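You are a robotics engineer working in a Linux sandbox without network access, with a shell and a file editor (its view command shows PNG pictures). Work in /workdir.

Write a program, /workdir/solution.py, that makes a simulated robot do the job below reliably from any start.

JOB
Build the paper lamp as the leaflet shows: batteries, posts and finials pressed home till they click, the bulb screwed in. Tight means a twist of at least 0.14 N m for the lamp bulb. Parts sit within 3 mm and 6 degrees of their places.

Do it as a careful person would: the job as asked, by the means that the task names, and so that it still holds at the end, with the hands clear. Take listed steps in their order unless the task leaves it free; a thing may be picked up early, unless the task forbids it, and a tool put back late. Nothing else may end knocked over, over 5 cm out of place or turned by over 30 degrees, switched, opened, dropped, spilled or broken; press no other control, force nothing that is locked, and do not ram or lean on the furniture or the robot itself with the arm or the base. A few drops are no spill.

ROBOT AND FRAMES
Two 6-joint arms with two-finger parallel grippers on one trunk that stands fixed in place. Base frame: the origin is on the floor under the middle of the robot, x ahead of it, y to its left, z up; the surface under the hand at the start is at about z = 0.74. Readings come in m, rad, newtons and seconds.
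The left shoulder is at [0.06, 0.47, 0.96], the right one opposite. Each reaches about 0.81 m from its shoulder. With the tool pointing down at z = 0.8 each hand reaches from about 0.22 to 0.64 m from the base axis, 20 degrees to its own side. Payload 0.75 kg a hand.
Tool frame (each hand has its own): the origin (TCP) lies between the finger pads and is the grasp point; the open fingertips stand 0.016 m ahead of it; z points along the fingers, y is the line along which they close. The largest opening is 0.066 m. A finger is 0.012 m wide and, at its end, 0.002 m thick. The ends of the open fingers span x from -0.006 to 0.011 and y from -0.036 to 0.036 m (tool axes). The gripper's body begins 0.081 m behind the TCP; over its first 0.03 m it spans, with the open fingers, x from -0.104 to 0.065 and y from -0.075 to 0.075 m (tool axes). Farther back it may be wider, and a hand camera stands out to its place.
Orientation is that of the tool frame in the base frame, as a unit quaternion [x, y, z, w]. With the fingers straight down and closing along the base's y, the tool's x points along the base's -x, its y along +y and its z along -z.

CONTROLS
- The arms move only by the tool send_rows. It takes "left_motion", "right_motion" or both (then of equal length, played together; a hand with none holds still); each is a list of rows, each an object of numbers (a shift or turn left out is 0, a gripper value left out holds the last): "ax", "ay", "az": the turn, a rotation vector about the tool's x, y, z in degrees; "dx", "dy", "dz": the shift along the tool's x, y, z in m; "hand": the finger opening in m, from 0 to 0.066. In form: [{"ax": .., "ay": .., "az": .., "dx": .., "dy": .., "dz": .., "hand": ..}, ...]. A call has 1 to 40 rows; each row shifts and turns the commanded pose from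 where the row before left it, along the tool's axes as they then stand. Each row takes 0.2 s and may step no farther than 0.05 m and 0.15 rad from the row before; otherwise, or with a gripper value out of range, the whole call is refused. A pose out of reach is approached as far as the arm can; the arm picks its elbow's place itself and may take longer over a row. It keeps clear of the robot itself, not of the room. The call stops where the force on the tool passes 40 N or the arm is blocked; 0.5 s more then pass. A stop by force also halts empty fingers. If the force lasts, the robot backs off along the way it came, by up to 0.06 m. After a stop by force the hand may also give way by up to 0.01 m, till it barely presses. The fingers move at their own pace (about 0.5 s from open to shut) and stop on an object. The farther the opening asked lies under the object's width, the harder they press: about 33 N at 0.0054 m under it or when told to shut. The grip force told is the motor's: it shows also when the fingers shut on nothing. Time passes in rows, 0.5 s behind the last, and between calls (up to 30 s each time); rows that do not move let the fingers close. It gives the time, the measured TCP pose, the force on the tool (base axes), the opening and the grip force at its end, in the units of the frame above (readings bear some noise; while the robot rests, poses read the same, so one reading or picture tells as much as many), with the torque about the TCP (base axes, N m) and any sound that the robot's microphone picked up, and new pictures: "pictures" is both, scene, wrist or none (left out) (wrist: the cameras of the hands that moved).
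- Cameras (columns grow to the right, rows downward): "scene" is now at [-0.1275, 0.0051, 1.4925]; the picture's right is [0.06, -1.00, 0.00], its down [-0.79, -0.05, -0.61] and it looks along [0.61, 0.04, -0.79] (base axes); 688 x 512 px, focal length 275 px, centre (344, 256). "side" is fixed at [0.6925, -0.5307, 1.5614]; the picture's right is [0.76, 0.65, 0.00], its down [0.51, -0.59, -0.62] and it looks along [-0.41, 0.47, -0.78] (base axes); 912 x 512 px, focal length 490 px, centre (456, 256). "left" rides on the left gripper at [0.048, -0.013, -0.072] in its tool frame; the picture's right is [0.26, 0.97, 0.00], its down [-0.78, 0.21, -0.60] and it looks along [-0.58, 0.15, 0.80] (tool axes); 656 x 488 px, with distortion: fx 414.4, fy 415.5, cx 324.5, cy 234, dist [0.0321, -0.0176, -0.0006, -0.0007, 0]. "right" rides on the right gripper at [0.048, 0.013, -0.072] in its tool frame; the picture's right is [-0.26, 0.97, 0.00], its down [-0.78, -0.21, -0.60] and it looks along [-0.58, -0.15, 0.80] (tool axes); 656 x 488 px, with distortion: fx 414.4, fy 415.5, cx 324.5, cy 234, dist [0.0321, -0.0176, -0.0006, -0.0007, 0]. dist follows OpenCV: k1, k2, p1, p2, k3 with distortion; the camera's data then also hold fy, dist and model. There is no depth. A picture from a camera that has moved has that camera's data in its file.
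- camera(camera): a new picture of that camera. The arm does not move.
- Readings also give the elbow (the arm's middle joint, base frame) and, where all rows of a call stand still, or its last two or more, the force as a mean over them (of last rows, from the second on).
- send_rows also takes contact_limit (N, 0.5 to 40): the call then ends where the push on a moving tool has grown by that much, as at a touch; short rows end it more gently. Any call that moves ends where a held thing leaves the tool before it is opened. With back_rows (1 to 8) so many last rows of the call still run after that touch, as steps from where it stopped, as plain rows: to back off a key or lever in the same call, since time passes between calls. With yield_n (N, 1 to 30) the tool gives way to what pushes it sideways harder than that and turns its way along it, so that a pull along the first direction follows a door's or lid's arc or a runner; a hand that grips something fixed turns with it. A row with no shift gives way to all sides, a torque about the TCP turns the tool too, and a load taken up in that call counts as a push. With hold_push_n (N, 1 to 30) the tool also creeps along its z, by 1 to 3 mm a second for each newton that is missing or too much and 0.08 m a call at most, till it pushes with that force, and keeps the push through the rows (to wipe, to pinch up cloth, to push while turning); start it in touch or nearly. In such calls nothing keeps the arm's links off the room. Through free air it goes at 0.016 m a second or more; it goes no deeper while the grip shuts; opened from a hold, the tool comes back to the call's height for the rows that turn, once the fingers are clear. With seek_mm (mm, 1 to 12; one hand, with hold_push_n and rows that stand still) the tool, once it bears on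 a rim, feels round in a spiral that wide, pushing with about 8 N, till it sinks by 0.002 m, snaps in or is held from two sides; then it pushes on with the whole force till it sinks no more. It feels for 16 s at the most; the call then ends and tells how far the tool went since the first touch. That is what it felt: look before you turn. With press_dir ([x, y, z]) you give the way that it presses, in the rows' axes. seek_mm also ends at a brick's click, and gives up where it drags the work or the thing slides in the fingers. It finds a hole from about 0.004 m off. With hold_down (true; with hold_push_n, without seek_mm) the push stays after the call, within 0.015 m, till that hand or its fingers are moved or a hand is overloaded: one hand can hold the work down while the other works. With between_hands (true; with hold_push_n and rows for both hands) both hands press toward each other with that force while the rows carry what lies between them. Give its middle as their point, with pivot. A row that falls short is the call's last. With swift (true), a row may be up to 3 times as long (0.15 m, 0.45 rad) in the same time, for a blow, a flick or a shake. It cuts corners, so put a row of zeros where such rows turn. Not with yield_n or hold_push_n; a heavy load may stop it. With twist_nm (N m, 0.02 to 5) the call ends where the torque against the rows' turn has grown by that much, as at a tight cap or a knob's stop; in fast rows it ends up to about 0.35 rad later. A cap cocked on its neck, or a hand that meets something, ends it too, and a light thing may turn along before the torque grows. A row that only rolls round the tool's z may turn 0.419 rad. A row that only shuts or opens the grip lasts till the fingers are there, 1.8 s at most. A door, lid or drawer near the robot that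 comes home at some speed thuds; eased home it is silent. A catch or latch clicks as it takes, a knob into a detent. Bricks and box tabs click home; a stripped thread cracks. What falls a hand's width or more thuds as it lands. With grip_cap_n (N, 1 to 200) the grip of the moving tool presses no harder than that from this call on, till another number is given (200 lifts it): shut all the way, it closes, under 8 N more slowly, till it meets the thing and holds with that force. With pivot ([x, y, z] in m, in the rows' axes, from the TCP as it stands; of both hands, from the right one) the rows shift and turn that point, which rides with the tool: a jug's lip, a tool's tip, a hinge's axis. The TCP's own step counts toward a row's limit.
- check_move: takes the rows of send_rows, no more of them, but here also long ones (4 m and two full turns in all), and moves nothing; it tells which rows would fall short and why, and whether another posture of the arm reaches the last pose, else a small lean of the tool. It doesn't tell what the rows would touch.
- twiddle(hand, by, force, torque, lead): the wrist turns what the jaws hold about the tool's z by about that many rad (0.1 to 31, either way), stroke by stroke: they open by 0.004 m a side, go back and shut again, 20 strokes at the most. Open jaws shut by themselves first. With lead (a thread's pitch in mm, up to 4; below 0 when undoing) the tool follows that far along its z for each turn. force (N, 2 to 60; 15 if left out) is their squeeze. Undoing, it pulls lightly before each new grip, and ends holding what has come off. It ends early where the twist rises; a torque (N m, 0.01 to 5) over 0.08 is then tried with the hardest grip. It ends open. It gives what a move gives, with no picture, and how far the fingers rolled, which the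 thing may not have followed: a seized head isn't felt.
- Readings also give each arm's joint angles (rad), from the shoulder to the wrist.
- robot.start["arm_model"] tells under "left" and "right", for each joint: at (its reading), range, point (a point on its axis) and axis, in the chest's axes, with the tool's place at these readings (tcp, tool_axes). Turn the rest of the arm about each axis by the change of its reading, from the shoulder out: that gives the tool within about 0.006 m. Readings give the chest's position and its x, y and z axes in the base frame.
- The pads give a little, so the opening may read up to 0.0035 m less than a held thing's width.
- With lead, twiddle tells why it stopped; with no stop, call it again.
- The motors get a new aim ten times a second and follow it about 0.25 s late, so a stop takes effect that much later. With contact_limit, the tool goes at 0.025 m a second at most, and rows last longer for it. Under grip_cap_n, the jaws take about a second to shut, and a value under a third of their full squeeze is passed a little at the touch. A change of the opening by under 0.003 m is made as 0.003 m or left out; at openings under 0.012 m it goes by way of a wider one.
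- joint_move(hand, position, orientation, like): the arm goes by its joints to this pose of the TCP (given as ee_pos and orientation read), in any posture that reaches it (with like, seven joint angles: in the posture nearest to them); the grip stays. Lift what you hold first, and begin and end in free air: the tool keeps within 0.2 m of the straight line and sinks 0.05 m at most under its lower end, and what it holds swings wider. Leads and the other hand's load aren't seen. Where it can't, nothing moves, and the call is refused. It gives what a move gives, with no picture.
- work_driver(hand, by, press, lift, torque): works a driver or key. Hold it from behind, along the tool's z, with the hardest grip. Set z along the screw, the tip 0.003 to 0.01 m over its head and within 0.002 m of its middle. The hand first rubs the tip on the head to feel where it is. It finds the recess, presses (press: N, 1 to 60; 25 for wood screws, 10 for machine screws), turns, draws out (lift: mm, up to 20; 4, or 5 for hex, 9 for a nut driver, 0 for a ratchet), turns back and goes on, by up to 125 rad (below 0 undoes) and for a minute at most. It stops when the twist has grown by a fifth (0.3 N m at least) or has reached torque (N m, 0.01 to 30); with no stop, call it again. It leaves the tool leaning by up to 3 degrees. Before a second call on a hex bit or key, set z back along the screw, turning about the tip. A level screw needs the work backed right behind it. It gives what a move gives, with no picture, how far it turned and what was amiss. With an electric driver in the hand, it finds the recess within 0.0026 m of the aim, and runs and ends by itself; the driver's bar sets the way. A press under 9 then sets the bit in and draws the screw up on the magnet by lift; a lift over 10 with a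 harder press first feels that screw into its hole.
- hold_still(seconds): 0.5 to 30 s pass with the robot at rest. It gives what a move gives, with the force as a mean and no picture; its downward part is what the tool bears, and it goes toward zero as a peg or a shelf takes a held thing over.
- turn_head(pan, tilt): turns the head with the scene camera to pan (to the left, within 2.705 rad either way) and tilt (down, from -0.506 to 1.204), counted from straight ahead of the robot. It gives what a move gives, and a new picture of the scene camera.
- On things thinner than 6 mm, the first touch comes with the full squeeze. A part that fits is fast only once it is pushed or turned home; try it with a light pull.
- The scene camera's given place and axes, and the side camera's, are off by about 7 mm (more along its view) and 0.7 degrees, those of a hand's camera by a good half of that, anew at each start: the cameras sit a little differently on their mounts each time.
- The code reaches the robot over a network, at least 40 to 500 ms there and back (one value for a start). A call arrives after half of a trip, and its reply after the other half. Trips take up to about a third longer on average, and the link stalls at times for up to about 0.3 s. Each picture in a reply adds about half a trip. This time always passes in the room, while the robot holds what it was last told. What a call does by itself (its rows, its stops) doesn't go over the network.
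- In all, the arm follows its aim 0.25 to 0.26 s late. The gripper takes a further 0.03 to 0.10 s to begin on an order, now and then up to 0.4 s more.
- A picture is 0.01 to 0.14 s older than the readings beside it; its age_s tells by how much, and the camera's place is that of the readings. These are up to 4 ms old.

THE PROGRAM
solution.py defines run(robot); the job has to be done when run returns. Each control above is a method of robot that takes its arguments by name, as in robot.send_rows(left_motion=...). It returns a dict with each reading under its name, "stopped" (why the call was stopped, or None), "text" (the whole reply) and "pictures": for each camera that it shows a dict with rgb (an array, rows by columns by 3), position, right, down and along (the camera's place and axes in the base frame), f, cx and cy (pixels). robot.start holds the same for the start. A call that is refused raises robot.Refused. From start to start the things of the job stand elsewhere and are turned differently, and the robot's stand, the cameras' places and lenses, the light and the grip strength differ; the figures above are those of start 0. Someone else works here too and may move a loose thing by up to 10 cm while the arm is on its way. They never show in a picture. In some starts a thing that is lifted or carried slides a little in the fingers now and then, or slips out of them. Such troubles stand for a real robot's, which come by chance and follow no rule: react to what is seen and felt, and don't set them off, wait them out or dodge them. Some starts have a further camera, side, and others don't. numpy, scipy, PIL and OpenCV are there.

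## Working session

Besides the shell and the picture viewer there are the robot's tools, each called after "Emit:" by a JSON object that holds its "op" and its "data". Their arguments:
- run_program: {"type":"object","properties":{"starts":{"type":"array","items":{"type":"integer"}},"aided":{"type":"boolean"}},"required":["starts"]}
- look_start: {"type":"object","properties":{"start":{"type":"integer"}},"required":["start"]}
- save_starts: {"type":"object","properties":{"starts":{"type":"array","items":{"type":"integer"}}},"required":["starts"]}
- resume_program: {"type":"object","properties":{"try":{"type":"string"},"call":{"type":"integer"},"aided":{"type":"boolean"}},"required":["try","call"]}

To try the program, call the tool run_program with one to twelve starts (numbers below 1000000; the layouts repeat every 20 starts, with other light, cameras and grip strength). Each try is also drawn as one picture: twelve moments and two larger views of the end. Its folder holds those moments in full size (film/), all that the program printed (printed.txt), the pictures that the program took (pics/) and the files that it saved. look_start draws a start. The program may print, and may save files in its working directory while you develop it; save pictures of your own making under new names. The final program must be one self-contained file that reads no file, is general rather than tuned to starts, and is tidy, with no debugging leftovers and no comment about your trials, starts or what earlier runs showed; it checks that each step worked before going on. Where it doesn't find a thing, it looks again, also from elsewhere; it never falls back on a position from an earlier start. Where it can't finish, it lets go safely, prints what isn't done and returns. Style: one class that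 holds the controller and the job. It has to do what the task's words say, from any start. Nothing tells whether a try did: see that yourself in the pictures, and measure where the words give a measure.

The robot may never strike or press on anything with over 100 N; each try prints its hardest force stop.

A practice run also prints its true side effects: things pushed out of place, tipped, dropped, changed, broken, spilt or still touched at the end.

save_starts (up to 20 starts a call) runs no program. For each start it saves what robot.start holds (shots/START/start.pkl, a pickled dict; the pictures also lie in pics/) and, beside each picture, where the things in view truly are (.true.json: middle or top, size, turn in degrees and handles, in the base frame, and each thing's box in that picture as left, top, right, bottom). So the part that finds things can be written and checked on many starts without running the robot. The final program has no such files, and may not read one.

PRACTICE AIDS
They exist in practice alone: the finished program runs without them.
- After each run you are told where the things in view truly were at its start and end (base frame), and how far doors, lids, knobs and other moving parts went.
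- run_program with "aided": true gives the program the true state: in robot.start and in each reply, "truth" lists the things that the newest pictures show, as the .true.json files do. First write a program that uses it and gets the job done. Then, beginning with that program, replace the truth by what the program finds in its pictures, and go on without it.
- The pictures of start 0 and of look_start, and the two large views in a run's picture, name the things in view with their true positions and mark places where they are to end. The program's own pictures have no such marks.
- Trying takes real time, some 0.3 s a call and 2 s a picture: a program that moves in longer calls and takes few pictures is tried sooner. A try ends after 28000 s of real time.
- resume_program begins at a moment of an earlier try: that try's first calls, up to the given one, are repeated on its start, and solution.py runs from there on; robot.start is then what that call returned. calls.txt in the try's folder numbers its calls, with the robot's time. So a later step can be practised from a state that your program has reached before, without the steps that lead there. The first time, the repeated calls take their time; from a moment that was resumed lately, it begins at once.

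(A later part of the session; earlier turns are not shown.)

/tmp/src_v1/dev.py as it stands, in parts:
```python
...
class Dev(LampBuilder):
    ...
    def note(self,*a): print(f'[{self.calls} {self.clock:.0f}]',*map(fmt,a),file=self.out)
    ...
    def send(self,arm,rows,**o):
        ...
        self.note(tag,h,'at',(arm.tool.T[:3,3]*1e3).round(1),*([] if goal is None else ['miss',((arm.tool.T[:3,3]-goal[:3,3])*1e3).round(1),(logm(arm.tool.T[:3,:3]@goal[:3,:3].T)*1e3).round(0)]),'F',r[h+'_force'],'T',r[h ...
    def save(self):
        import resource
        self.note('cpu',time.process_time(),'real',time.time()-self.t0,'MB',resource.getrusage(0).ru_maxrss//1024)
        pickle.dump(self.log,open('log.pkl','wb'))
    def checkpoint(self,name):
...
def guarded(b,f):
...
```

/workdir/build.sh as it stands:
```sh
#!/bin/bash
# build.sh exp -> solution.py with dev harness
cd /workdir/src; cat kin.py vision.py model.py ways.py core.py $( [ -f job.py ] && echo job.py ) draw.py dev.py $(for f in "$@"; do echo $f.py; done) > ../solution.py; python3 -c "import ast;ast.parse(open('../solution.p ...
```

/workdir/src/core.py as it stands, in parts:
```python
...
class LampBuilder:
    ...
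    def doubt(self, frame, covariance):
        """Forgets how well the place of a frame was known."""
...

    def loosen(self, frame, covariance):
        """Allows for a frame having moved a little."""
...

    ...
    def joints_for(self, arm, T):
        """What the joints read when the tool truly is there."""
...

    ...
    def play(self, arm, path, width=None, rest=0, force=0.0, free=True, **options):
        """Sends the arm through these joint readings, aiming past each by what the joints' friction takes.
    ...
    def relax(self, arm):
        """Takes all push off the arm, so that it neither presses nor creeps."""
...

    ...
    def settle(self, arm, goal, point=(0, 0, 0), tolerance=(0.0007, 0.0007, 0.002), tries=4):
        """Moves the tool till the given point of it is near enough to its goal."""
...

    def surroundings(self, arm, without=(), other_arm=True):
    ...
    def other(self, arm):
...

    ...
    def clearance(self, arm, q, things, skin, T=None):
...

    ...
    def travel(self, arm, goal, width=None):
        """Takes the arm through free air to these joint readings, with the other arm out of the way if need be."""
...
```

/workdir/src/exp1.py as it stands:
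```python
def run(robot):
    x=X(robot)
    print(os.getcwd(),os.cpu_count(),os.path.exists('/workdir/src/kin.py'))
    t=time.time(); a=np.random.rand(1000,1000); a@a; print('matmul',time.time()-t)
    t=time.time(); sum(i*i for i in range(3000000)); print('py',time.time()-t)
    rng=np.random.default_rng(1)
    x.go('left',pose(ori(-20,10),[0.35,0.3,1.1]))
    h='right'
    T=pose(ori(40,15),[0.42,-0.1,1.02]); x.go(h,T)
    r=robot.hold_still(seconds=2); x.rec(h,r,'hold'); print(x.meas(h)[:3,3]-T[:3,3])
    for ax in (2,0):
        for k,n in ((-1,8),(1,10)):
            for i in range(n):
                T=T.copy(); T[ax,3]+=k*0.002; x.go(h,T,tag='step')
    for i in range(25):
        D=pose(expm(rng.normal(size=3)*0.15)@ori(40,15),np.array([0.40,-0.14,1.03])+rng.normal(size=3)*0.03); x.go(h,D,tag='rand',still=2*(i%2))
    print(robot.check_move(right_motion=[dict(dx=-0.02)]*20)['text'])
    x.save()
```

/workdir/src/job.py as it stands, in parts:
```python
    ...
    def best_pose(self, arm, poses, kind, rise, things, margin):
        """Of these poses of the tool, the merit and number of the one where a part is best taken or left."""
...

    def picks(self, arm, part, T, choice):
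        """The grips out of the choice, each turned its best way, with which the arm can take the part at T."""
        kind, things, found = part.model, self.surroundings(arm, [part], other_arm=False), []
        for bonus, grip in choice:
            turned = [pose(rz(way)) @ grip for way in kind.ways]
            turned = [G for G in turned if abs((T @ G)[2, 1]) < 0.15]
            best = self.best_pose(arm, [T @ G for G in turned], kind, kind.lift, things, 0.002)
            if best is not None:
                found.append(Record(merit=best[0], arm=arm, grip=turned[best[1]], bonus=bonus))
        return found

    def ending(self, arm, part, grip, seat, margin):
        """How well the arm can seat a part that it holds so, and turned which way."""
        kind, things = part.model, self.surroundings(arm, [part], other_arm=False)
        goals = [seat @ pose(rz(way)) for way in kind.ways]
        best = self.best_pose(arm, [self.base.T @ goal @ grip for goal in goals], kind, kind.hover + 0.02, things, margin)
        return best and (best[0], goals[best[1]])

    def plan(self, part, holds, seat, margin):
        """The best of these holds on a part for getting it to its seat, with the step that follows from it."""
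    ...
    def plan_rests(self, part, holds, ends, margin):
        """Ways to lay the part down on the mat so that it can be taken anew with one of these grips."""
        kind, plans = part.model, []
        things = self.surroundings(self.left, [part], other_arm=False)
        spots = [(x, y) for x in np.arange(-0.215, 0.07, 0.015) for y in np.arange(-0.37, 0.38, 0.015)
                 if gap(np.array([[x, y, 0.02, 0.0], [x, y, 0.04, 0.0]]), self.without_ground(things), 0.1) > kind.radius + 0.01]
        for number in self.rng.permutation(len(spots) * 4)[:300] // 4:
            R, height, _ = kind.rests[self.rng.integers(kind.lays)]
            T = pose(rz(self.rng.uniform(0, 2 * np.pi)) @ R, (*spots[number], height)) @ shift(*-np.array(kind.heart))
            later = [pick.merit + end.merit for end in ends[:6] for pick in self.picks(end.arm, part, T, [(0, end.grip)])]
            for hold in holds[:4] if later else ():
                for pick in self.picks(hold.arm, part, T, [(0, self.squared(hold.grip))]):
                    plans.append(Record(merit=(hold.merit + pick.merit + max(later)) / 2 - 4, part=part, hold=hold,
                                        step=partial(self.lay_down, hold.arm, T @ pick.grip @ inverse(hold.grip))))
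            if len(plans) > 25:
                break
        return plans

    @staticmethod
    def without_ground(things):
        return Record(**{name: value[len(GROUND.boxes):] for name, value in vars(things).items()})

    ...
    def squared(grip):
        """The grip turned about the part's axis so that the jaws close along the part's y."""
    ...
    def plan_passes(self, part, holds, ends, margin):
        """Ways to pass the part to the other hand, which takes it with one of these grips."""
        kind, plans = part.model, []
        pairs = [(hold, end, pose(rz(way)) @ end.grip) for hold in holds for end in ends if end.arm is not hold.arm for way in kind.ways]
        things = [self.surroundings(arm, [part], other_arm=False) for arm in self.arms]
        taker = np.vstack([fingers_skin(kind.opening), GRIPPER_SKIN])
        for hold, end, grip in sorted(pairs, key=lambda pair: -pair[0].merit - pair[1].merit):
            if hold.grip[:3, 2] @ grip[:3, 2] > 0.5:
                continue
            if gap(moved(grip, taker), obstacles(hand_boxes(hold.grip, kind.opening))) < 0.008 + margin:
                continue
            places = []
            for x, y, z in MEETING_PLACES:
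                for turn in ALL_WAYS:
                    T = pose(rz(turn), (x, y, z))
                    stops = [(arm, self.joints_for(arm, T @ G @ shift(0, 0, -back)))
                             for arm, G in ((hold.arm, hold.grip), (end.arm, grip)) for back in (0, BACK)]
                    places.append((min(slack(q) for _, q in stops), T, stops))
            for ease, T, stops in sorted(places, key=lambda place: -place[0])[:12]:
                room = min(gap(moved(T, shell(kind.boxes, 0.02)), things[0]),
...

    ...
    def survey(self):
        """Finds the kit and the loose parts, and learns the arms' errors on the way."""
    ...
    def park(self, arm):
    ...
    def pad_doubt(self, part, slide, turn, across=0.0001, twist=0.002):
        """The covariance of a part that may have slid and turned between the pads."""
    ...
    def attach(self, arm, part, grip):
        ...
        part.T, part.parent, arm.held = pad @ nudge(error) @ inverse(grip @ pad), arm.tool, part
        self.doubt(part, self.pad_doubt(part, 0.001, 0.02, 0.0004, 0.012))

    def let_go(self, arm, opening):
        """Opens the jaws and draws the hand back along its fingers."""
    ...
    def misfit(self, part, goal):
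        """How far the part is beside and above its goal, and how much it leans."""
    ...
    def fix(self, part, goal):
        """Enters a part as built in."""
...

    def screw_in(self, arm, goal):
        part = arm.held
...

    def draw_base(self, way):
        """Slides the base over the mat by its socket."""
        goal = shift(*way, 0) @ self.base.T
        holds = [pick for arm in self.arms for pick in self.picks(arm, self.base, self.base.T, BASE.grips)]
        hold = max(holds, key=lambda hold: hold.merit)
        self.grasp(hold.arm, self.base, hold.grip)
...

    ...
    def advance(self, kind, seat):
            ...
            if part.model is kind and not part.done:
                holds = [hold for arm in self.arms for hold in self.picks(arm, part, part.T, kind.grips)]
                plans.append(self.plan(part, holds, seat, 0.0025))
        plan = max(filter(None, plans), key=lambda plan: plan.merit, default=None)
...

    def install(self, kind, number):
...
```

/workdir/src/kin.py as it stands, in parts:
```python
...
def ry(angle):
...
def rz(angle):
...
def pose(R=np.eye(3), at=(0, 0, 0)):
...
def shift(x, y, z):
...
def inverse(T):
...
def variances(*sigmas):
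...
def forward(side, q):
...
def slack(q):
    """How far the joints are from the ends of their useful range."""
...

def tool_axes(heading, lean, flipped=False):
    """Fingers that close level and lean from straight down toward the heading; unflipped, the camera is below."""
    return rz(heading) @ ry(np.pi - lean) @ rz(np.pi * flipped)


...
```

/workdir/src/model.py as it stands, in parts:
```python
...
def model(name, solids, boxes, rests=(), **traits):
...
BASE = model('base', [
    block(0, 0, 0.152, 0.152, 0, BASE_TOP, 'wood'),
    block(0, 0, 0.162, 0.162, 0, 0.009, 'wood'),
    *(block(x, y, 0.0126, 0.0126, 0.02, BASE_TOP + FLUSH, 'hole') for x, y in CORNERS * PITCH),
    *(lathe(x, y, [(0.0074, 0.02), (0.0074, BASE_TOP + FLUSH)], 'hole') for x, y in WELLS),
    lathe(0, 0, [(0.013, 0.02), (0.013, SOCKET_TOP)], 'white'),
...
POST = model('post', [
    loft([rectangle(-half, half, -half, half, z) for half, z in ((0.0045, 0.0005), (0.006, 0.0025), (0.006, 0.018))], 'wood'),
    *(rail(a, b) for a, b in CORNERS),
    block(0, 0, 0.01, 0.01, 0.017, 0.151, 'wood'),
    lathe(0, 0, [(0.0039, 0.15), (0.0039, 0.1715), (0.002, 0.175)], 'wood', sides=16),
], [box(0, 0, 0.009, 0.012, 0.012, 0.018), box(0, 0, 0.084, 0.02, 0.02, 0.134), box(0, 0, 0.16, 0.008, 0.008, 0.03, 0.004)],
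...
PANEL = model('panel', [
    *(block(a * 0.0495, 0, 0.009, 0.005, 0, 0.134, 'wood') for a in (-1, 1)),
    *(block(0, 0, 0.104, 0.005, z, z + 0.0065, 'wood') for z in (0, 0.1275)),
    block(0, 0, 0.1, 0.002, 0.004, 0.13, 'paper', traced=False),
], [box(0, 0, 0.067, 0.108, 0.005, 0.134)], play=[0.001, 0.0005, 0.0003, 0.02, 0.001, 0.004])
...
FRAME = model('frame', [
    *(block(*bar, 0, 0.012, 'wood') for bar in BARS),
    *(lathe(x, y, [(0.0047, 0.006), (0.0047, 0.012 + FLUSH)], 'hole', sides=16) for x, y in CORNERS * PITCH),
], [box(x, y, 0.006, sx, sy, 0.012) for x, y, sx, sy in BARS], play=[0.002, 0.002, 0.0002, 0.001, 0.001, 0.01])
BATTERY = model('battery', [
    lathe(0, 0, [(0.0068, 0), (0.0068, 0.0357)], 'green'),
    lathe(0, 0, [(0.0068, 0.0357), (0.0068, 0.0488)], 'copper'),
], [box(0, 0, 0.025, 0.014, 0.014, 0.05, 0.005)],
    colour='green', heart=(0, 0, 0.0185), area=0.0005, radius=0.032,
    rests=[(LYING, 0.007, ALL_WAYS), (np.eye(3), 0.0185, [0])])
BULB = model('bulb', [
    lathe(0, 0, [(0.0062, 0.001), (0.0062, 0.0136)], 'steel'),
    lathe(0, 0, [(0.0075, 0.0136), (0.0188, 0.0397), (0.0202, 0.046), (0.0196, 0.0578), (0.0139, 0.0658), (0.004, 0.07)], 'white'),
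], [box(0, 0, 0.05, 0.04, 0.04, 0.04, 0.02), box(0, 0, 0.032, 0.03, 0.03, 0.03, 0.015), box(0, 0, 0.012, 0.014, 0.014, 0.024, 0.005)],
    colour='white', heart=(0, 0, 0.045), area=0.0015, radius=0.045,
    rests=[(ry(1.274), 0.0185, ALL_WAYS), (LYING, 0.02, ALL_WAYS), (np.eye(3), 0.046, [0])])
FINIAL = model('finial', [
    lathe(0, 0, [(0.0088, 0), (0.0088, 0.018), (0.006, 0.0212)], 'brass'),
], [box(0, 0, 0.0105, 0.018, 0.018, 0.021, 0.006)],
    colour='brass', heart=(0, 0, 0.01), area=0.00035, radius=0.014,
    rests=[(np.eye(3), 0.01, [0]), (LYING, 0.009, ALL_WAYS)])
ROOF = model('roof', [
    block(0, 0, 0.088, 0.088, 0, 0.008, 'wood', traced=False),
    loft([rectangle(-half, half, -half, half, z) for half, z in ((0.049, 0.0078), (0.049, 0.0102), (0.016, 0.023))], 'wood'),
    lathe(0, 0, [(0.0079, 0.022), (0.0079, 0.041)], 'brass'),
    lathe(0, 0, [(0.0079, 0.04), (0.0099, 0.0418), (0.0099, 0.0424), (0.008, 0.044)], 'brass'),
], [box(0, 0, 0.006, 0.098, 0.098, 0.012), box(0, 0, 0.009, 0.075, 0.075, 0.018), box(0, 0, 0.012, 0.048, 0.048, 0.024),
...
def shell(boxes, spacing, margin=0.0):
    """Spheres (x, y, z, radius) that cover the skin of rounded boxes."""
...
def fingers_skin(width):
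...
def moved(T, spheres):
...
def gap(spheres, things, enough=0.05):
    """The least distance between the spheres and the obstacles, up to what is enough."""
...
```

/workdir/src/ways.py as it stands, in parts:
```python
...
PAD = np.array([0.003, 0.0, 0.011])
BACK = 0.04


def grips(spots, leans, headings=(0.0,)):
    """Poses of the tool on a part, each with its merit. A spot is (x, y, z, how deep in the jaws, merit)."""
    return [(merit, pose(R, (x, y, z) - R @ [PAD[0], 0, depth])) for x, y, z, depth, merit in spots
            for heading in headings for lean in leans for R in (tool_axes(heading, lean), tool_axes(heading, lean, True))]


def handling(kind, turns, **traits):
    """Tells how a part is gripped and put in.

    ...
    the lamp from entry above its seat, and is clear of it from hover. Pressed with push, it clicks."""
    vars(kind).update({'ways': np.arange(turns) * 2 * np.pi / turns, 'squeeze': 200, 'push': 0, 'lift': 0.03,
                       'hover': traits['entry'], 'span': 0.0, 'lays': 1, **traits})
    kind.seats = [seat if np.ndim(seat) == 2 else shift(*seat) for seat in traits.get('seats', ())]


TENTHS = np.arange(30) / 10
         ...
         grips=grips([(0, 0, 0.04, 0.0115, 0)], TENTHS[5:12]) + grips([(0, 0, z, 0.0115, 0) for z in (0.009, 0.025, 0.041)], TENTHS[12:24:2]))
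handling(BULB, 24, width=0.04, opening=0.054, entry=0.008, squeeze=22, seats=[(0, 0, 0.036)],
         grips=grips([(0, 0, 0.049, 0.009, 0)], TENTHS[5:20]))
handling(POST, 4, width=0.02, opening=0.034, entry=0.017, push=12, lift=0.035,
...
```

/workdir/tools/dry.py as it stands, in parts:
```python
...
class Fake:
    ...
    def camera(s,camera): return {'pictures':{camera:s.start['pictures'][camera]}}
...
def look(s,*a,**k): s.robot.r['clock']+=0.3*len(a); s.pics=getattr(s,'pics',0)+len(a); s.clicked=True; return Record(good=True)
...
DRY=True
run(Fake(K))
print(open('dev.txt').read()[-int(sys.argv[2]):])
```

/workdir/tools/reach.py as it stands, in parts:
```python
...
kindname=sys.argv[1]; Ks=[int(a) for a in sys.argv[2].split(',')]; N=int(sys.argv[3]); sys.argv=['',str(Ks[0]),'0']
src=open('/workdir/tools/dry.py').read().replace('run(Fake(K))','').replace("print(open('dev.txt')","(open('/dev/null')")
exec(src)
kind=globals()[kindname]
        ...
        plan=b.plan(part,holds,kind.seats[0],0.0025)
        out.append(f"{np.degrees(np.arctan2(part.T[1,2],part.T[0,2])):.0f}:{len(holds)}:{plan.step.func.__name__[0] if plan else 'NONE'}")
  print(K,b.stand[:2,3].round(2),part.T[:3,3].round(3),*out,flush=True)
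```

View /workdir/v/a.png

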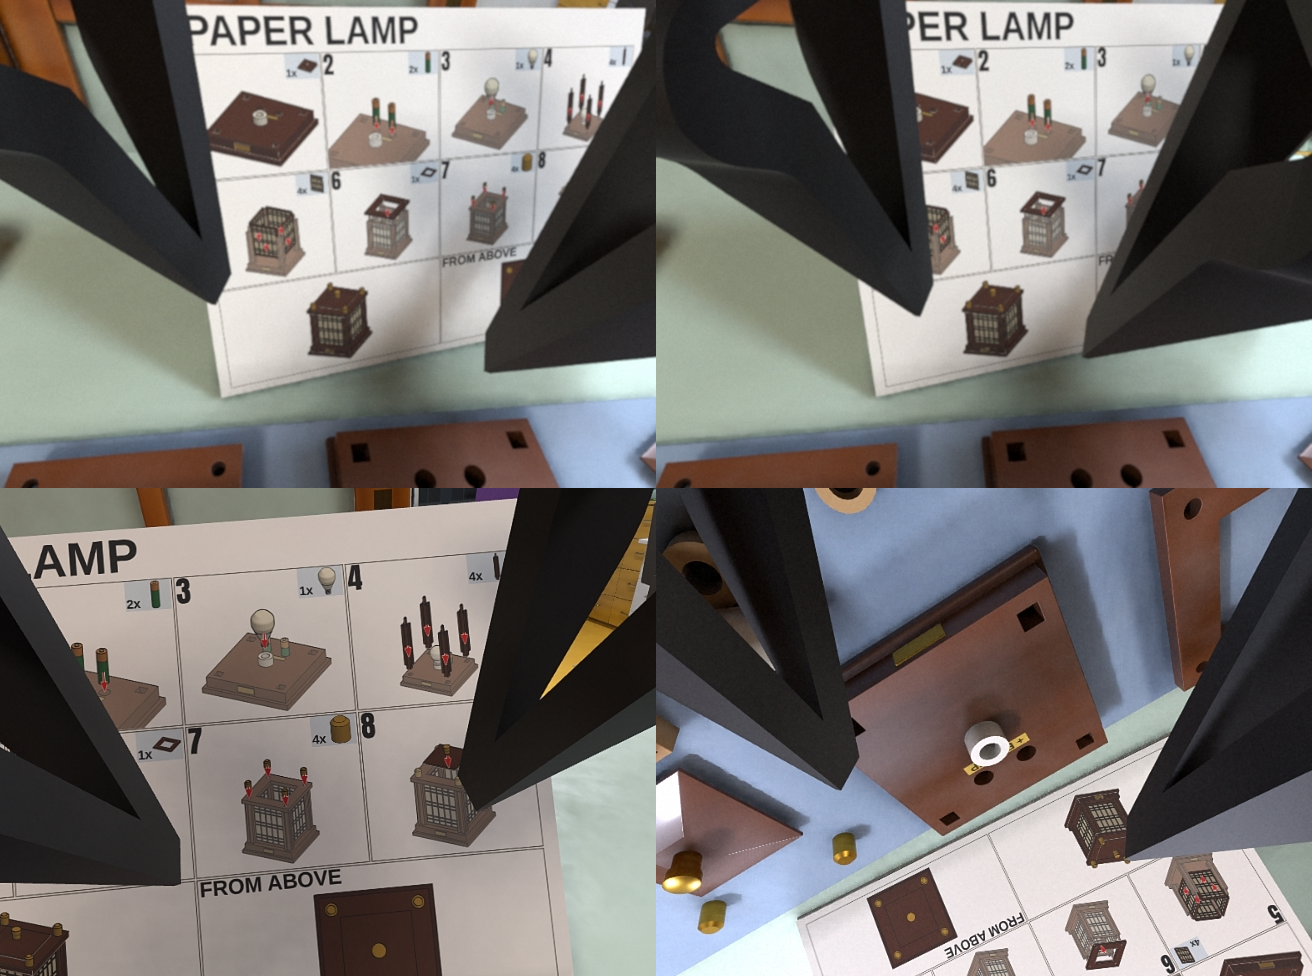

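```bash
cd /workdir && ls runs; grep -H "identify bulb" runs/*/dev.txt | sed 's/runs\///' | cut -c1-130 | sort -t_ -k2 | head -60
```

```text
002_start1
003_start0
004_start0
004_start1
004_start2
004_start3
005_start0
005_start5
006_start0
006_start17
006_start5
007_start0
007_start1
007_start2
007_start5
007_start8
008_start0
008_start1
009_start0
009_start1
009_start2
009_start5
009_start8
010_start0
010_start2
006_start0/dev.txt:[11 15] identify bulb [-0.1713 -0.0949  0.0054] [0.949  0.1259 0.2892] 0.6806 0.9452 0.9381
007_start0/dev.txt:[11 15] identify bulb [-0.1714 -0.0945  0.0054] [0.9498 0.117  0.2902] 0.7015 0.9483 0.948
009_start0/dev.txt:[11 16] identify bulb [-0.1728 -0.0788  0.0199] [ 0.9806 -0.1958 -0.0006] 0.7089 0.8906 0.8886
009_start0/dev.txt:[38 70] identify bulb [-0.1708 -0.0944  0.0052] [0.9463 0.1342 0.2941] 0.7174 0.962 1
009_start1/dev.txt:[11 14] identify bulb [-0.1123  0.0425  0.0056] [-0.1801 -0.941   0.2865] 0.7395 0.938 0.9317
007_start1/dev.txt:[11 14] identify bulb [-0.1145  0.0462  0.0199] [-0.1298 -0.9915  0.0028] 0.7023 0.9544 0.9908
007_start1/dev.txt:[34 54] identify bulb [-0.0806 -0.0308  0.02  ] [-0.8229  0.5682 -0.0022] 0.2743 0.7931 1
007_start1/dev.txt:[36 59] identify bulb [-0.112   0.043   0.0052] [-0.1811 -0.9379  0.2961] 0.9337 0.9422 0.6569
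007_start1/dev.txt:[38 62] identify bulb [-0.1126  0.0433  0.0051] [-0.1652 -0.9402  0.298 ] 0.8824 0.9487 1
006_start17/dev.txt:[11 12] identify bulb [-0.0936  0.0072  0.0054] [-0.5861 -0.7556  0.2924] 0.5978 0.9424 1
006_start17/dev.txt:[13 17] identify bulb [-0.0941  0.0074  0.0056] [-0.5825 -0.7605  0.2869] 0.9891 0.9577 0.9021
009_start2/dev.txt:[11 16] identify bulb [-0.1158 -0.0328  0.0054] [-0.2215 -0.9309  0.2904] 0.7684 0.9372 1
007_start2/dev.txt:[11 16] identify bulb [-0.1158 -0.0329  0.0053] [-0.2213 -0.931   0.2902] 0.7798 0.9214 1
006_start5/dev.txt:[11 17] identify bulb [-0.1551 -0.06    0.001 ] [-0.0003  0.0057  1.    ] 0.9392 0.9891 0.9671
009_start5/dev.txt:[11 17] identify bulb [-0.1551 -0.0601  0.001 ] [-0.0006  0.0069  1.    ] 0.9218 0.9849 0.93
007_start5/dev.txt:[11 17] identify bulb [-0.1551 -0.0601  0.001 ] [0.0001 0.0077 1.    ] 0.9552 0.9898 0.9695
009_start8/dev.txt:[11 12] identify bulb [-0.1213 -0.0694  0.0057] [-0.2735 -0.9184  0.2857] 0.7396 0.9182 0.77
007_start8/dev.txt:[11 12] identify bulb [-0.1239 -0.064   0.0199] [-0.2036 -0.9791  0.0017] 0.6117 0.9329 0.781
007_start8/dev.txt:[13 15] identify bulb [-0.1335 -0.0671  0.0054] [-0.0448 -0.9557  0.2909] 0.4323 0.8849 0.9803
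009_start8/dev.txt:[13 15] identify bulb [-0.1336 -0.0671  0.0054] [-0.0444 -0.9558  0.2907] 0.4022 0.8862 0.9778
009_start8/dev.txt:[17 21] identify bulb [-0.1227 -0.0694  0.0055] [-0.2689 -0.9187  0.2892] 0.7796 0.9048 1
007_start8/dev.txt:[17 21] identify bulb [-0.1291 -0.0652  0.0199] [-0.1369 -0.9906  0.0022] 0.7405 0.907 0.9395
007_start8/dev.txt:[23 28] identify bulb [-0.1328 -0.0472  0.0198] [-0.0264 -0.9996  0.0041] 0.4485 0.6624 0.5986
007_start8/dev.txt:[38 51] identify bulb [-0.1266 -0.066   0.0201] [-0.1858 -0.9826 -0.0032] 0.6596 0.8955 0.7677
009_start8/dev.txt:[38 54] identify bulb [-0.1278 -0.0654  0.02  ] [-0.1634 -0.9866 -0.0006] 0.7561 0.9089 1
007_start8/dev.txt:[42 57] identify bulb [-0.1236 -0.0673  0.0055] [-0.243  -0.9262  0.2883] 0.9688 0.8611 0.6469
007_start8/dev.txt:[47 70] identify bulb [-0.1226 -0.0694  0.0049] [-0.2665 -0.9151  0.3025] 0.8657 0.8616 1
```

```bash
cd /workdir && python3 - <<'E'
s=open('src/ways.py').read()
s=s.replace('''def grips(spots, leans, headings=(0.0,)):
    """Poses of the tool on a part, each with its merit. A spot is (x, y, z, how deep in the jaws, merit)."""
    return [(merit, pose(R, (x, y, z) - R @ [PAD[0], 0, depth])) for x, y, z, depth, merit in spots
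            for heading in headings for lean in leans for R in (tool_axes(heading, lean), tool_axes(heading, lean, True))]
''','''def grips(spots, leans, headings=(0.0,), rolls=(0.0,)):
    """Poses of the tool on a part, each with its merit. A spot is (x, y, z, how deep in the jaws, merit)."""
    return [(merit - 2 * abs(roll), pose(R, (x, y, z) - R @ [PAD[0], 0, depth])) for x, y, z, depth, merit in spots
            for heading in headings for lean in leans for roll in rolls
            for R in (tool_axes(heading, lean) @ rz(roll), tool_axes(heading, lean) @ rz(roll + np.pi))]
''')
s=s.replace("grips=grips([(0, 0, 0.049, 0.009, 0)], TENTHS[5:20]))","grips=grips([(0, 0, 0.049, 0.009, 0)], TENTHS[5:12]) + grips([(0, 0, 0.049, 0.009, 0)], TENTHS[2:24:3], rolls=(-0.8, -0.4, 0, 0.4, 0.8)))")
s=s.replace("handling(BULB, 24, width=0.04, opening=0.054, entry=0.008, squeeze=22,","handling(BULB, 24, width=0.04, opening=0.052, entry=0.008, squeeze=22, askew=0.55,")
s=s.replace("'lays': 1,","'lays': 1, 'askew': 0.15,")
open('src/ways.py','w').write(s)
s=open('src/job.py').read()
s=s.replace("turned = [G for G in turned if abs((T @ G)[2, 1]) < 0.15]","turned = [G for G in turned if abs(T[2] @ G[:, 1]) < kind.askew and T[2] @ G[:, 2] < 0.2]")
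open('src/job.py','w').write(s)
s=open('src/kin.py').read()
s=s.replace('''def tool_axes(heading, lean, flipped=False):
    """Fingers that close level and lean from straight down toward the heading; unflipped, the camera is below."""
    return rz(heading) @ ry(np.pi - lean) @ rz(np.pi * flipped)''','''def tool_axes(heading, lean):
    """Fingers that close level and lean from straight down toward the heading, with the camera below them."""
    return rz(heading) @ ry(np.pi - lean)''')
open('src/kin.py','w').write(s)
E
grep -n "tool_axes" src/{core,job,ways,model,vision}.py; ./build.sh exp8; time (python3 tools/reach.py BULB 0,2,4,7,9 4 & python3 tools/reach.py BULB 10,11,13,14,19 4; wait)
```

```text
src/ways.py:13:            for R in (tool_axes(heading, lean) @ rz(roll), tool_axes(heading, lean) @ rz(roll + np.pi))]
10 [-0.54 -0.05] [-0.171 -0.108  0.006] -18:30:s 22:16:s -4:22:s 31:16:s
0 [-0.49  0.  ] [-0.128 -0.058  0.006] -13:42:s 28:35:s 34:31:s -107:25:l
2 [-0.49  0.  ] [-0.138 -0.034  0.006] -82:27:s -78:29:s 39:71:s -64:37:s
11 [-0.49  0.  ] [-0.127 -0.137  0.019] 163:25:s -45:20:s -143:17:l 98:45:s
4 [-0.44  0.  ] [-0.208 -0.119  0.006] -21:20:s -9:38:s -16:23:s 15:30:s
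13 [-0.49  0.  ] [-0.141 -0.086  0.006] 94:36:s 49:45:s -90:24:s -11:16:s
7 [-0.44  0.  ] [-0.109 -0.023  0.006] 112:64:s 101:25:s 72:16:s -79:15:s
14 [-0.54 -0.05] [-0.182 -0.03   0.006] -80:43:s 84:74:s 139:96:s -104:42:s
9 [-0.49  0.  ] [-0.173 -0.135  0.006] -176:5:s 151:26:s 151:26:s 27:14:s
19 [-0.44 -0.1 ] [-0.11   0.113  0.006] 151:13:s -37:28:s 147:13:s -164:28:s
real	0m30.543s
user	0m58.708s
sys	0m0.169s
```

```bash
cd /workdir && sed -i 's/rolls=(-0.8, -0.4, 0, 0.4, 0.8)/rolls=(-0.6, -0.3, 0, 0.3, 0.6)/' src/ways.py && ./build.sh exp8; cat > tools/dryall.sh <<'E'
#!/bin/bash
# dryall.sh "starts" [dx dy]
cd /workdir
echo $1 | tr ' ' '\n' | xargs -P2 -I{} sh -c "python3 tools/dry.py {} 1 $2 $3 >/dev/null 2>&1"
for k in $1; do echo "$k: $(grep -c TAKE /tmp/dry/start$k/dev.txt) takes $(grep -c 'STEP lay' /tmp/dry/start$k/dev.txt) lay $(grep -c 'STEP pass' /tmp/dry/start$k/dev.txt) pass $(grep -c 'no observer' /tmp/dry/start$k/dev.txt) noobs | $(grep -E '^(Trouble|[A-Za-z]*Error)' /tmp/dry/start$k/dev.txt) | $(grep TAKE /tmp/dry/start$k/dev.txt | tail -1 | cut -d' ' -f3-4) | $(tail -1 /tmp/dry/start$k/dev.txt)"; done
E
chmod +x tools/dryall.sh; time tools/dryall.sh "0 1 2 3 4 5 6 7"
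```

```text
0: 18 takes 1 lay 1 pass 0 noobs |  | TAKE roof | [341 892] cpu 41.89 real 42.18 MB 97
1: 18 takes 1 lay 0 pass 0 noobs |  | TAKE roof | [337 919] cpu 36.29 real 36.83 MB 97
2: 18 takes 1 lay 1 pass 0 noobs |  | TAKE roof | [348 960] cpu 40.97 real 41.52 MB 97
3: 8 takes 1 lay 0 pass 0 noobs | Trouble: no panel is within reach | TAKE post | [135 359] cpu 23.49 real 23.26 MB 96
4: 19 takes 2 lay 0 pass 1 noobs |  | TAKE roof | [344 912] cpu 41.1 real 41.34 MB 94
5: 19 takes 2 lay 1 pass 0 noobs |  | TAKE roof | [358 978] cpu 50.63 real 51.05 MB 97
6: 1 takes 0 lay 0 pass 0 noobs | Trouble: no way leads on with the battery | TAKE battery | [8 24] cpu 7.43 real 7.07 MB 91
7: 17 takes 0 lay 0 pass 0 noobs |  | TAKE roof | [325 868] cpu 40.49 real 40.52 MB 93
real	2m37.465s
user	4m42.559s
sys	0m0.513s
```

```bash
cd /workdir && grep -v "^ " /tmp/dry/start6/dev.txt; cat /tmp/dry/start0/dev.txt | cut -c1-170
```

```text
[2 4] TAKE battery [-0.2279 -0.1093  0.007 ] right z [0.8085 0.     0.5885] at [-0.0004  0.      0.0087] flip False lay_down -1.105
[8 24] Traceback (most recent call last):
Trouble: no way leads on with the battery

[8 24] cpu 7.43 real 7.07 MB 91
[2 4] TAKE battery [-0.1819  0.1026  0.007 ] left z [ 0.932   0.     -0.3624] at [-0.0005  0.      0.0412] flip False seat 3.242
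[7 14] STEP seat left 1.693
[18 40] TAKE battery [-0.1708 -0.0115  0.007 ] right z [0.9738 0.     0.2272] at [-0.0005  0.      0.0409] flip True lay_down -0.6141
[25 64] STEP lay_down right -1.288
[31 77] TAKE battery [-0.0074 -0.3517  0.007 ] right z [ 0.8415  0.     -0.5403] at [-0.0004  0.      0.0403] flip False seat 3.563
[37 94] STEP seat right 1.838
[48 121] TAKE bulb [-0.1706 -0.0824  0.0058] left z [ 0.8534 -0.4927 -0.17  ] at [ 0.0017 -0.001   0.0487] flip False seat 2.591
[54 139] STEP seat left 1.544
[64 163] TAKE post [-0.155  0.15   0.001] right z [ 0.      0.7174 -0.6967] at [0.     0.0029 0.0672] flip True seat 3.337
[70 183] STEP seat right 1.905
[82 214] TAKE post [-0.155  0.345  0.001] left z [-0.7174  0.     -0.6967] at [-0.0029  0.      0.0672] flip True seat 3.713
[88 233] STEP seat left 1.904
[100 261] TAKE post [-0.155  0.215  0.001] left z [ 0.7174  0.     -0.6967] at [0.0029 0.     0.0672] flip True seat 3.725
[106 277] STEP seat left 1.925
[118 306] TAKE post [-0.155  0.28   0.001] left z [ 0.      0.7174 -0.6967] at [0.     0.0029 0.0472] flip True seat 4.204
[125 328] STEP seat left 2.098
[136 351] TAKE panel [-0.16   -0.1505  0.    ] right z [ 0.932   0.     -0.3624] at [0.    0.    0.127] flip True seat 3.045
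[143 373] STEP seat right 0.8941
[160 420] TAKE panel [-0.16   -0.3305  0.    ] right z [-0.1987  0.     -0.9801] at [ 0.028 -0.     0.127] flip True pass_over 0.7027
[166 440] STEP pass_over right -1.483
[176 466] STEP seat left 2.117
[192 503] TAKE panel [-0.16   -0.2105  0.    ] right z [ 0.7833  0.     -0.6216] at [0.    0.    0.127] flip True seat 4.249
[198 521] STEP seat right 2.117
[214 557] TAKE panel [-0.16   -0.2705  0.    ] right z [ 0.7174  0.     -0.6967] at [0.    0.    0.127] flip False seat 4.219
[220 578] STEP seat right 2.115
[236 616] TAKE frame [0.    0.22  0.012] left z [-0.     -0.7174 -0.6967] at [-0.0607 -0.0029  0.0032] flip False seat 4.231
[243 641] STEP seat left 2.119
[254 664] TAKE finial [ 0.07 -0.33  0.  ] right z [ 0.3917  0.6784 -0.6216] at [0.0004 0.0007 0.0109] flip False seat 3.862
[260 681] STEP seat right 1.83
[271 707] TAKE finial [-0.047  -0.284  -0.0005] right z [ 0.2823 -0.489  -0.8253] at [ 0.0003 -0.0005  0.0107] flip True seat 4.185
[277 727] STEP seat right 2.102
[288 751] TAKE finial [-0.079  -0.154  -0.0005] right z [ 0.2823  0.489  -0.8253] at [0.0003 0.0005 0.0107] flip True seat 4.159
[294 770] STEP seat right 2.095
[306 801] TAKE finial [ 0.088  -0.193  -0.0005] right z [ 0.2754 -0.2754 -0.9211] at [ 0.0003 -0.0003  0.0106] flip False seat 4.113
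[312 820] STEP seat right 2.148
[323 841] TAKE roof [ 0.01 -0.19  0.  ] right z [ 0.1667  0.6223 -0.7648] at [-0.0001 -0.0003  0.0329] flip True seat 4.212
[329 857] STEP seat right 2.113
[341 892] cpu 41.89 real 42.18 MB 97
```

```bash
cd /workdir && python3 - <<'E'
s=open('src/job.py').read()
a=s.index("    def picks(self"); b=s.index("    def ending(")
s=s[:a]+'''    def picks(self, arm, kind, T, choice, things):
        """The grips out of the choice, each turned its best way, with which the arm can take a part that lies at T."""
        found = []
        for bonus, grip in choice:
            turned = [G for G in kind.ways @ grip if abs(T[2] @ G[:, 1]) < kind.askew and T[2] @ G[:, 2] < 0.2]
            best = self.best_pose(arm, [T @ G for G in turned], kind, kind.lift, things, 0.002)
            if best is not None:
                found.append(Record(merit=best[0], arm=arm, grip=turned[best[1]], bonus=bonus))
        return found

    def holds_on(self, part):
        things = self.surroundings(self.left, [part], other_arm=False)
        return [hold for arm in self.arms for hold in self.picks(arm, part.model, part.T, part.model.grips, things)]

'''+s[b:]
s=s.replace("goals = [seat @ pose(rz(way)) for way in kind.ways]","goals = seat @ kind.ways")
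a=s.index("        for number in self.rng.permutation(len(spots) * 4)"); b=s.index("    @staticmethod\n    def without_ground")
s=s[:a]+'''        for trial in range(3000):
            if len(plans) * trial > 1500:
                break
            R, height, _ = kind.rests[self.rng.integers(kind.lays)]
            T = pose(rz(self.rng.uniform(0, 2 * np.pi)) @ R, (*self.rng.choice(spots), height)) @ shift(*-np.array(kind.heart))
            hold = holds[int(len(holds) * self.rng.random() ** 2)]
            for put in self.picks(hold.arm, kind, T, [(0, self.squared(hold.grip))], things):
                later = [pick.merit + end.merit for end in ends[:10] for pick in self.picks(end.arm, kind, T, [(0, end.grip)], things)]
                if later:
                    plans.append(Record(merit=(hold.merit + put.merit + max(later)) / 2 - 4, part=part, hold=hold,
                                        step=partial(self.lay_down, hold.arm, T @ put.grip @ inverse(hold.grip))))
        return plans

'''+s[b:]
s=s.replace("pairs = [(hold, end, pose(rz(way)) @ end.grip) for hold in holds for end in ends if end.arm is not hold.arm for way in kind.ways]",
"pairs = [(hold, end, grip) for hold in holds for end in ends if end.arm is not hold.arm for grip in kind.ways @ end.grip]")
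s=s.replace('''        holds = [pick for arm in self.arms for pick in self.picks(arm, self.base, self.base.T, BASE.grips)]
        hold = max(holds, key=lambda hold: hold.merit)''','''        hold = max(self.holds_on(self.base), key=lambda hold: hold.merit)''')
s=s.replace('''                holds = [hold for arm in self.arms for hold in self.picks(arm, part, part.T, kind.grips)]
                plans.append(self.plan(part, holds, seat, 0.0025))''','''                plans.append(self.plan(part, self.holds_on(part), seat, 0.0025))''')
s=s.replace("self.doubt(part, self.pad_doubt(part, 0.001, 0.02, 0.0004, 0.012))","self.doubt(part, self.pad_doubt(part, 0.001, 0.02, 0.0004, part.model.twist))")
a=s.index("    def screw_in("); b=s.index("    def draw_base(")
s=s[:a]+'''    def arc(self, arm, T, turns, width):
        """Joint readings that swing the tool from T round the socket by these turns, as far as the arm gets."""
        things, path = self.surroundings(arm, [part for part in self.parts if part.model is BULB]), []
        for turn in turns:
            q = self.joints_for(arm, self.base.T @ pose(rz(turn)) @ inverse(self.base.T) @ T)
            if slack(q) < 0.04 or self.clearance(arm, q, things, fingers_skin(width)) < 0.006:
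                break
            if path and np.abs(q - path[-1]).max() > 0.35:
                break
            path.append(q)
        return path

    def screw_in(self, arm, goal):
        """Turns the bulb clockwise stroke by stroke, bearing down so that the base stays, till it is tight."""
        bulb = arm.held
        self.park(self.other(arm))
        for stroke in range(16):
            path = self.arc(arm, arm.tool.T, -STROKE, BULB.width)
            self.bulb_note('before', arm)
            if path:
                self.play(arm, [arm.joints] * 2 + path, rest=3, force=5, free=False, **self.twist)
                self.note('stroke', len(path), self.reply[arm.name + '_force'], self.reply[arm.name + '_wrist_torque'],
                          'tool', (arm.shoulder @ forward(arm.side, arm.joints))[:3, :3].T @ self.reply[arm.name + '_wrist_torque'], 'lag', (arm.joints - path[-1]) * 1e3)
            self.bulb_note('after', arm)
            self.loosen(self.base, variances(0.002, 0.002, 0, 0, 0, 0.05))
            if stroke == 0:
                self.let_go(arm, BULB.opening)
                bulb.T, bulb.parent = shift(0, 0, 0.002) @ goal, self.base
                self.doubt(bulb, variances(0.0005, 0.0005, 0.002, 0.03, 0.03, 0.001))
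                self.look(arm, focus=[self.base, bulb])
                starts = [(self.arc(one, self.base.T @ goal @ grip, -STROKE, BULB.opening), one, grip)
                          for one in self.arms for _, first in BULB.grips[:14] for grip in BULB.ways @ first]
                _, arm, grip = max(starts, key=lambda start: len(start[0]) - 8 * np.hypot(*start[2][:2, 2]))
                self.note('regrip', arm.name, len(_), grip[:3, 2])
                self.park(self.other(arm))
                self.travel(arm, self.joints_for(arm, self.base.T @ goal @ grip @ shift(0, 0, -BACK)), BULB.opening)
            else:
                self.relax(arm)
                self.send(arm, [{'hand': BULB.opening}])
                self.look(arm, focus=[self.base, bulb])
                self.play(arm, self.arc(arm, self.base.T @ shift(*bulb.T[:3, 3]) @ grip, -STROKE, BULB.opening)[::-2])
            self.bulb_note('open', arm)
            self.look(arm, focus=[self.base, bulb])
            self.misfit(bulb, goal)
            self.settle(arm, self.base.T @ shift(*bulb.T[:3, 3]) @ grip, PAD, (0.001, 0.001, 0.0015), 3)
            self.send(arm, [{'hand': 0.0}], grip_cap_n=self.squeeze(stroke))
        self.let_go(arm, BULB.opening)
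        self.fix(bulb, goal)

'''+s[b:]
open('src/job.py','w').write(s)
s=open('src/ways.py').read()
s=s.replace("'ways': np.arange(turns) * 2 * np.pi / turns,","'ways': np.array([pose(rz(2 * np.pi * k / turns)) for k in range(turns)]), 'twist': 0.012,")
s=s.replace("askew=0.55,","askew=0.55, twist=0.04,")
s=s.replace("BACK = 0.04\n","BACK = 0.04\nSTROKE = np.arange(1, 24) / 10\n")
open('src/ways.py','w').write(s)
s=open('src/dev.py').read()
s=s.replace("""    def save(self):""","""    twist={}
    def squeeze(self,stroke): return 22
    def bulb_note(self,tag,arm):
        r=self.robot.camera(camera='scene'); self.calls+=1
        th=r.get('truth',[]); th=th.get('things',[]) if isinstance(th,dict) else th
        self.note('TRUTH',tag,*[f"{t['name']} {t['centre']} {t['yaw']} {t['tilt']}" for t in th if t['name'] in('lamp bulb','lamp base')],'w',arm.width)
    def save(self):""")
open('src/dev.py','w').write(s)
E
cat > src/exp8.py <<'E'
START=int(os.getcwd().split('start')[-1])
def exp(b):
    b.survey(); b.checkpoint('survey')
    kinds=(BATTERY,BULB,POST,PANEL,FRAME,FINIAL,ROOF)
    if 'DRY' in globals():
        if len(sys.argv)>3: b.draw_base((float(sys.argv[3]),float(sys.argv[4])))
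    elif START in (0,1): kinds=(BATTERY,BULB)
    elif START in (5,): kinds=(BULB,)
    else: kinds=(POST,PANEL,FRAME,FINIAL,ROOF)
    for kind in kinds:
        for k in range(len(kind.seats)):
            b.install(kind,k); b.checkpoint(kind.name+str(k))
def run(robot): guarded(Dev(robot),exp)
E
./build.sh exp8; tools/dryall.sh "0 6"; grep -E "stroke|regrip" /tmp/dry/start0/dev.txt | head -4
```

```text
0: 4 takes 1 lay 0 pass 0 noobs | Trouble: a straight way is out of reach | TAKE bulb | [69 177] cpu 8.518 real 8.107 MB 92
6: 2 takes 1 lay 0 pass 0 noobs | Trouble: no battery is within reach | TAKE battery | [31 77] cpu 5.373 real 4.96 MB 91
[63 164] stroke 2 [0.0, 0.2, 0.9] [0.05, -0.02, 0.01] tool [-0.0115  0.053   0.0078] lag [ 0.0169  0.0252 -0.0278  0.113   0.0842 -0.0551]
[67 168] regrip left 22 [ 0.1461  0.5454 -0.8253]
```

```bash
cd /workdir && tail -22 /tmp/dry/start0/dev.txt | cut -c1-200;  grep -v "^ " /tmp/dry/start6/dev.txt | cut -c1-200; python3 tools/reach.py BATTERY 6 4
```

```text
    b.install(kind,k); b.checkpoint(kind.name+str(k))
    ~~~~~~~~~^^^^^^^^
  File "/workdir/solution.py", line 1669, in install
    self.advance(kind, kind.seats[number])
    ~~~~~~~~~~~~^^^^^^^^^^^^^^^^^^^^^^^^^^
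  File "/workdir/solution.py", line 1653, in advance
    return plan.step()
           ~~~~~~~~~^^
  File "/workdir/solution.py", line 1557, in seat
    return self.screw_in(arm, goal)
           ~~~~~~~~~~~~~^^^^^^^^^^^
  File "/workdir/solution.py", line 1625, in screw_in
    self.settle(arm, self.base.T @ shift(*bulb.T[:3, 3]) @ grip, PAD, (0.001, 0.001, 0.0015), 3)
    ~~~~~~~~~~~^^^^^^^^^^^^^^^^^^^^^^^^^^^^^^^^^^^^^^^^^^^^^^^^^^^^^^^^^^^^^^^^^^^^^^^^^^^^^^^^^
  File "/workdir/solution.py", line 1130, in settle
    self.glide(arm, goal, rest=1)
    ~~~~~~~~~~^^^^^^^^^^^^^^^^^^^
  File "/workdir/solution.py", line 1124, in glide
    raise Trouble('a straight way is out of reach')
Trouble: a straight way is out of reach

[69 177] cpu 8.518 real 8.107 MB 92
[2 4] CHECKPOINT survey call 2
[2 4] TAKE battery [-0.2279 -0.1093  0.007 ] right z [0.8085 0.     0.5885] at [-0.0004  0.      0.0087] flip True lay_down -0.6768
[8 21] STEP lay_down right -1.374
[14 33] TAKE battery [-0.2316 -0.0033  0.007 ] left z [ 0.8912  0.     -0.4536] at [-0.0004  0.      0.0402] flip False seat 3.664
[20 51] STEP seat left 1.927
[31 77] CHECKPOINT battery0 call 31
[31 77] Traceback (most recent call last):
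Trouble: no battery is within reach

[31 77] cpu 5.373 real 4.96 MB 91Traceback (most recent call last):
  File "/workdir/tools/reach.py", line 17, in <module>
    holds=[h for arm in b.arms for h in b.picks(arm,part,part.T,kind.grips)]
                                        ~~~~~~~^^^^^^^^^^^^^^^^^^^^^^^^^^^^
TypeError: LampBuilder.picks() missing 1 required positional argument: 'things'
```

```bash
cd /workdir && sed -i 's/holds=\[h for arm in b.arms for h in b.picks(arm,part,part.T,kind.grips)\]/holds=b.holds_on(part)/; s/out.append(f"{np.degrees/out.append(f"({part.T[0,3]*1e3:.0f},{part.T[1,3]*1e3:.0f}){np.degrees/; s/print(K,b.stand\[:2,3\].round(2),part.T\[:3,3\].round(3),/print(K,b.stand[:2,3].round(2),/' tools/reach.py; time (python3 tools/reach.py BATTERY 0,1,2,3,4,5,6,7,8,9 3 & python3 tools/reach.py BATTERY 10,11,12,13,14,15,16,17,18,19 3; wait)
```

```text
10 [-0.54 -0.05] (-143,-30)-163:0:NONE (-139,-5)69:11:l (-143,-30)-163:0:NONE (-139,-5)69:11:l (-143,-30)-163:0:NONE (-121,41)-111:10:l
0 [-0.49  0.  ] (-182,103)-109:17:s (-171,-11)8:12:l (-182,103)-109:17:s (-121,-5)-172:16:l (-182,103)-109:17:s (-121,-5)-172:16:l
1 [-0.49  0.05] (-233,-94)7:6:l (-136,-125)66:5:s (-183,-88)-173:11:s (-116,-79)-114:4:l (-183,-88)-173:11:s (-116,-79)-114:4:l
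11 [-0.49  0.  ] (-178,-60)104:27:s (-185,109)-83:2:l (-178,-60)104:27:s (-185,109)-83:2:l (-190,-12)-76:26:l (-185,109)-83:2:l
2 [-0.49  0.  ] (-109,96)140:3:l (-174,38)-180:77:s (-147,128)-40:1:s (-174,38)-180:77:s (-147,128)-40:1:s (-174,38)-180:77:s
12 [-0.54  0.  ] (-149,-4)-150:44:s (-81,-93)-28:4:l (-149,-4)-150:44:s (-37,-117)152:6:l (-149,-4)-150:43:s (-37,-117)152:6:l
3 [-0.54  0.  ] (-169,-32)-137:8:l (-94,-75)121:17:s (-169,-32)-137:8:l (-94,-75)121:16:s (-169,-32)-137:7:l (-94,-75)121:17:s
13 [-0.49  0.  ] (-210,52)-15:59:l (-152,-35)116:15:l (-162,40)165:64:s (-174,9)-64:16:l (-162,40)165:64:s (-152,-35)116:15:l
14 [-0.54 -0.05] (-215,85)34:15:l (-150,-15)28:19:s (-173,113)-146:19:s (-106,9)-152:15:l (-215,85)34:15:l (-150,-15)28:19:s
4 [-0.44  0.  ] (-194,52)-20:26:l (-198,74)24:8:l (-194,52)-20:26:l (-152,94)-156:8:l (-194,52)-20:26:l (-198,74)24:8:l
15 [-0.44  0.05] (-200,44)2:42:l (-184,-71)-127:12:l (-150,46)-178:54:s (-214,-111)53:12:s (-200,44)2:42:l (-184,-71)-127:11:l
5 [-0.49  0.  ] (-174,24)100:6:l (-188,94)42:8:l (-182,74)-80:5:l (-150,128)-138:12:s (-174,24)100:6:l (-188,94)42:8:l
16 [-0.54 -0.05] (-133,72)-82:4:l (-182,135)-52:2:s (-127,22)98:5:l (-182,135)-52:2:s (-133,72)-82:4:l (-182,135)-52:2:s
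17 [-0.59  0.  ] (-181,-38)160:61:s (-104,-78)73:0:NONE (-181,-38)160:61:s (-104,-78)73:0:NONE (-181,-38)160:61:s (-104,-78)73:0:NONE
6 [-0.49 -0.05] (-120,64)126:0:NONE (-228,-109)17:6:l (-150,104)-54:0:NONE (-180,-95)-163:14:s (-120,64)126:0:NONE (-228,-109)17:6:l
18 [-0.49  0.  ] (-184,-44)149:65:s (-165,110)-177:15:s (-184,-44)149:65:s (-215,108)3:11:l (-184,-44)149:65:s (-215,108)3:11:l
7 [-0.44  0.  ] (-197,-59)49:18:s (-183,24)157:81:s (-165,-21)-131:13:l (-229,44)-23:80:s (-197,-59)49:18:s (-229,44)-23:80:s
19 [-0.44 -0.1 ] (-219,-2)-19:51:s (-193,-59)35:0:NONE (-171,-18)161:53:s (-193,-59)35:0:NONE (-171,-18)161:53:s (-153,-31)-145:0:NONE
8 [-0.49  0.  ] (-181,-32)95:26:l (1,-113)169:17:l (-185,18)-85:29:l (-49,-103)-11:18:l (-185,18)-85:29:l (1,-113)169:17:l
9 [-0.49  0.  ] (-183,-53)150:60:s (-110,-16)-86:27:l (-227,-28)-30:56:l (-110,-16)-86:27:l (-183,-53)150:60:s (-110,-16)-86:27:l
real	1m6.535s
user	1m57.581s
sys	0m0.148s
```

```bash
cd /workdir && cat > tools/tight.py <<'E'
import sys
sys.argv=['','0','0']
src=open('/workdir/tools/dry.py').read().replace('run(Fake(K))','').replace("print(open('dev.txt')","(open('/dev/null')")
exec(src)
ims=[]
for K in (10,17,6,19):
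    b=Dev(Fake(K)); b.survey()
    for part in [p for p in b.parts if p.model is BATTERY]:
        if b.holds_on(part): continue
        things=b.surroundings(b.left,[part],other_arm=False); res=[]
        print(K,'own gap',gap(moved(part.T,shell(BATTERY.boxes,0.004)),b.without_ground(things)))
        for op in (0.025,0.02):
          res=[]
          for z in np.arange(0.005,0.046,0.004):
           for depth in (0.0115,0.0135):
            for _,g in grips([(0,0,z,depth,0)],TENTHS[5:26]):
                for G in BATTERY.ways@g:
                    T=part.T@G
                    if abs(T[2,1])>0.3 or T[2,2]>0: continue
                    for arm in b.arms:
                        qs=[b.joints_for(arm,x) for x in (T,T@shift(0,0,-BACK),shift(0,0,0.03)@T)]
                        if min(map(slack,qs))<0.04: continue
                        f=moved(shift(*(0.0045*T[2,:3])),fingers_skin(op))
                        res.append((min(b.clearance(arm,q,things,f) for q in qs),arm.name,z,depth,np.arccos(-G[2,2]),T[2,1],G[2,0]>0))
          res.sort(reverse=True)
          for r in res[:3]: print('  ',op,*map(fmt,r))
E
python3 tools/tight.py
```

```text
10 own gap 0.0023793907120627997
   0.025 0.006494 right 0.045 0.0135 1.3 -3.276e-17 True
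   0.025 0.006494 left 0.045 0.0135 1.3 -3.276e-17 True
   0.025 0.006418 right 0.045 0.0135 1.2 -4.438e-17 True
   0.02 0.007256 right 0.045 0.0135 1.3 -3.276e-17 True
   0.02 0.007256 left 0.045 0.0135 1.3 -3.276e-17 True
   0.02 0.006996 left 0.045 0.0135 1.2 -4.438e-17 True
17 own gap 0.002033330333834798
   0.025 0.00493 right 0.009 0.0135 1.6 -0.2588 False
   0.025 0.004867 right 0.005 0.0135 1.5 -0.2588 False
   0.025 0.004268 right 0.005 0.0135 1.6 -0.2588 False
   0.02 0.005514 right 0.005 0.0135 1.5 -0.2588 False
   0.02 0.005016 right 0.009 0.0135 1.6 -0.2588 False
   0.02 0.004268 right 0.005 0.0135 1.6 -0.2588 False
6 own gap 0.0036038279434262134
   0.025 0.004601 left 0.005 0.0135 1.7 -0.2588 True
   0.025 0.004394 left 0.005 0.0135 1.6 -0.2588 True
   0.025 0.004169 left 0.005 0.0135 1.8 -0.2588 True
   0.02 0.005667 left 0.005 0.0135 1.6 -0.2588 True
   0.02 0.005285 left 0.005 0.0135 2 5.096e-17 True
   0.02 0.005248 left 0.005 0.0135 1.7 -0.2588 True
19 own gap -0.000658815969814857
   0.025 0.005063 left 0.005 0.0135 1.6 0.2588 True
   0.025 0.005063 right 0.005 0.0135 1.6 0.2588 True
   0.025 0.005035 left 0.005 0.0135 1.6 -0.2588 False
   0.02 0.005735 left 0.005 0.0135 1.5 0 False
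   0.02 0.005735 right 0.005 0.0135 1.5 0 False
   0.02 0.00571 left 0.005 0.0135 1.6 0.2588 True
```

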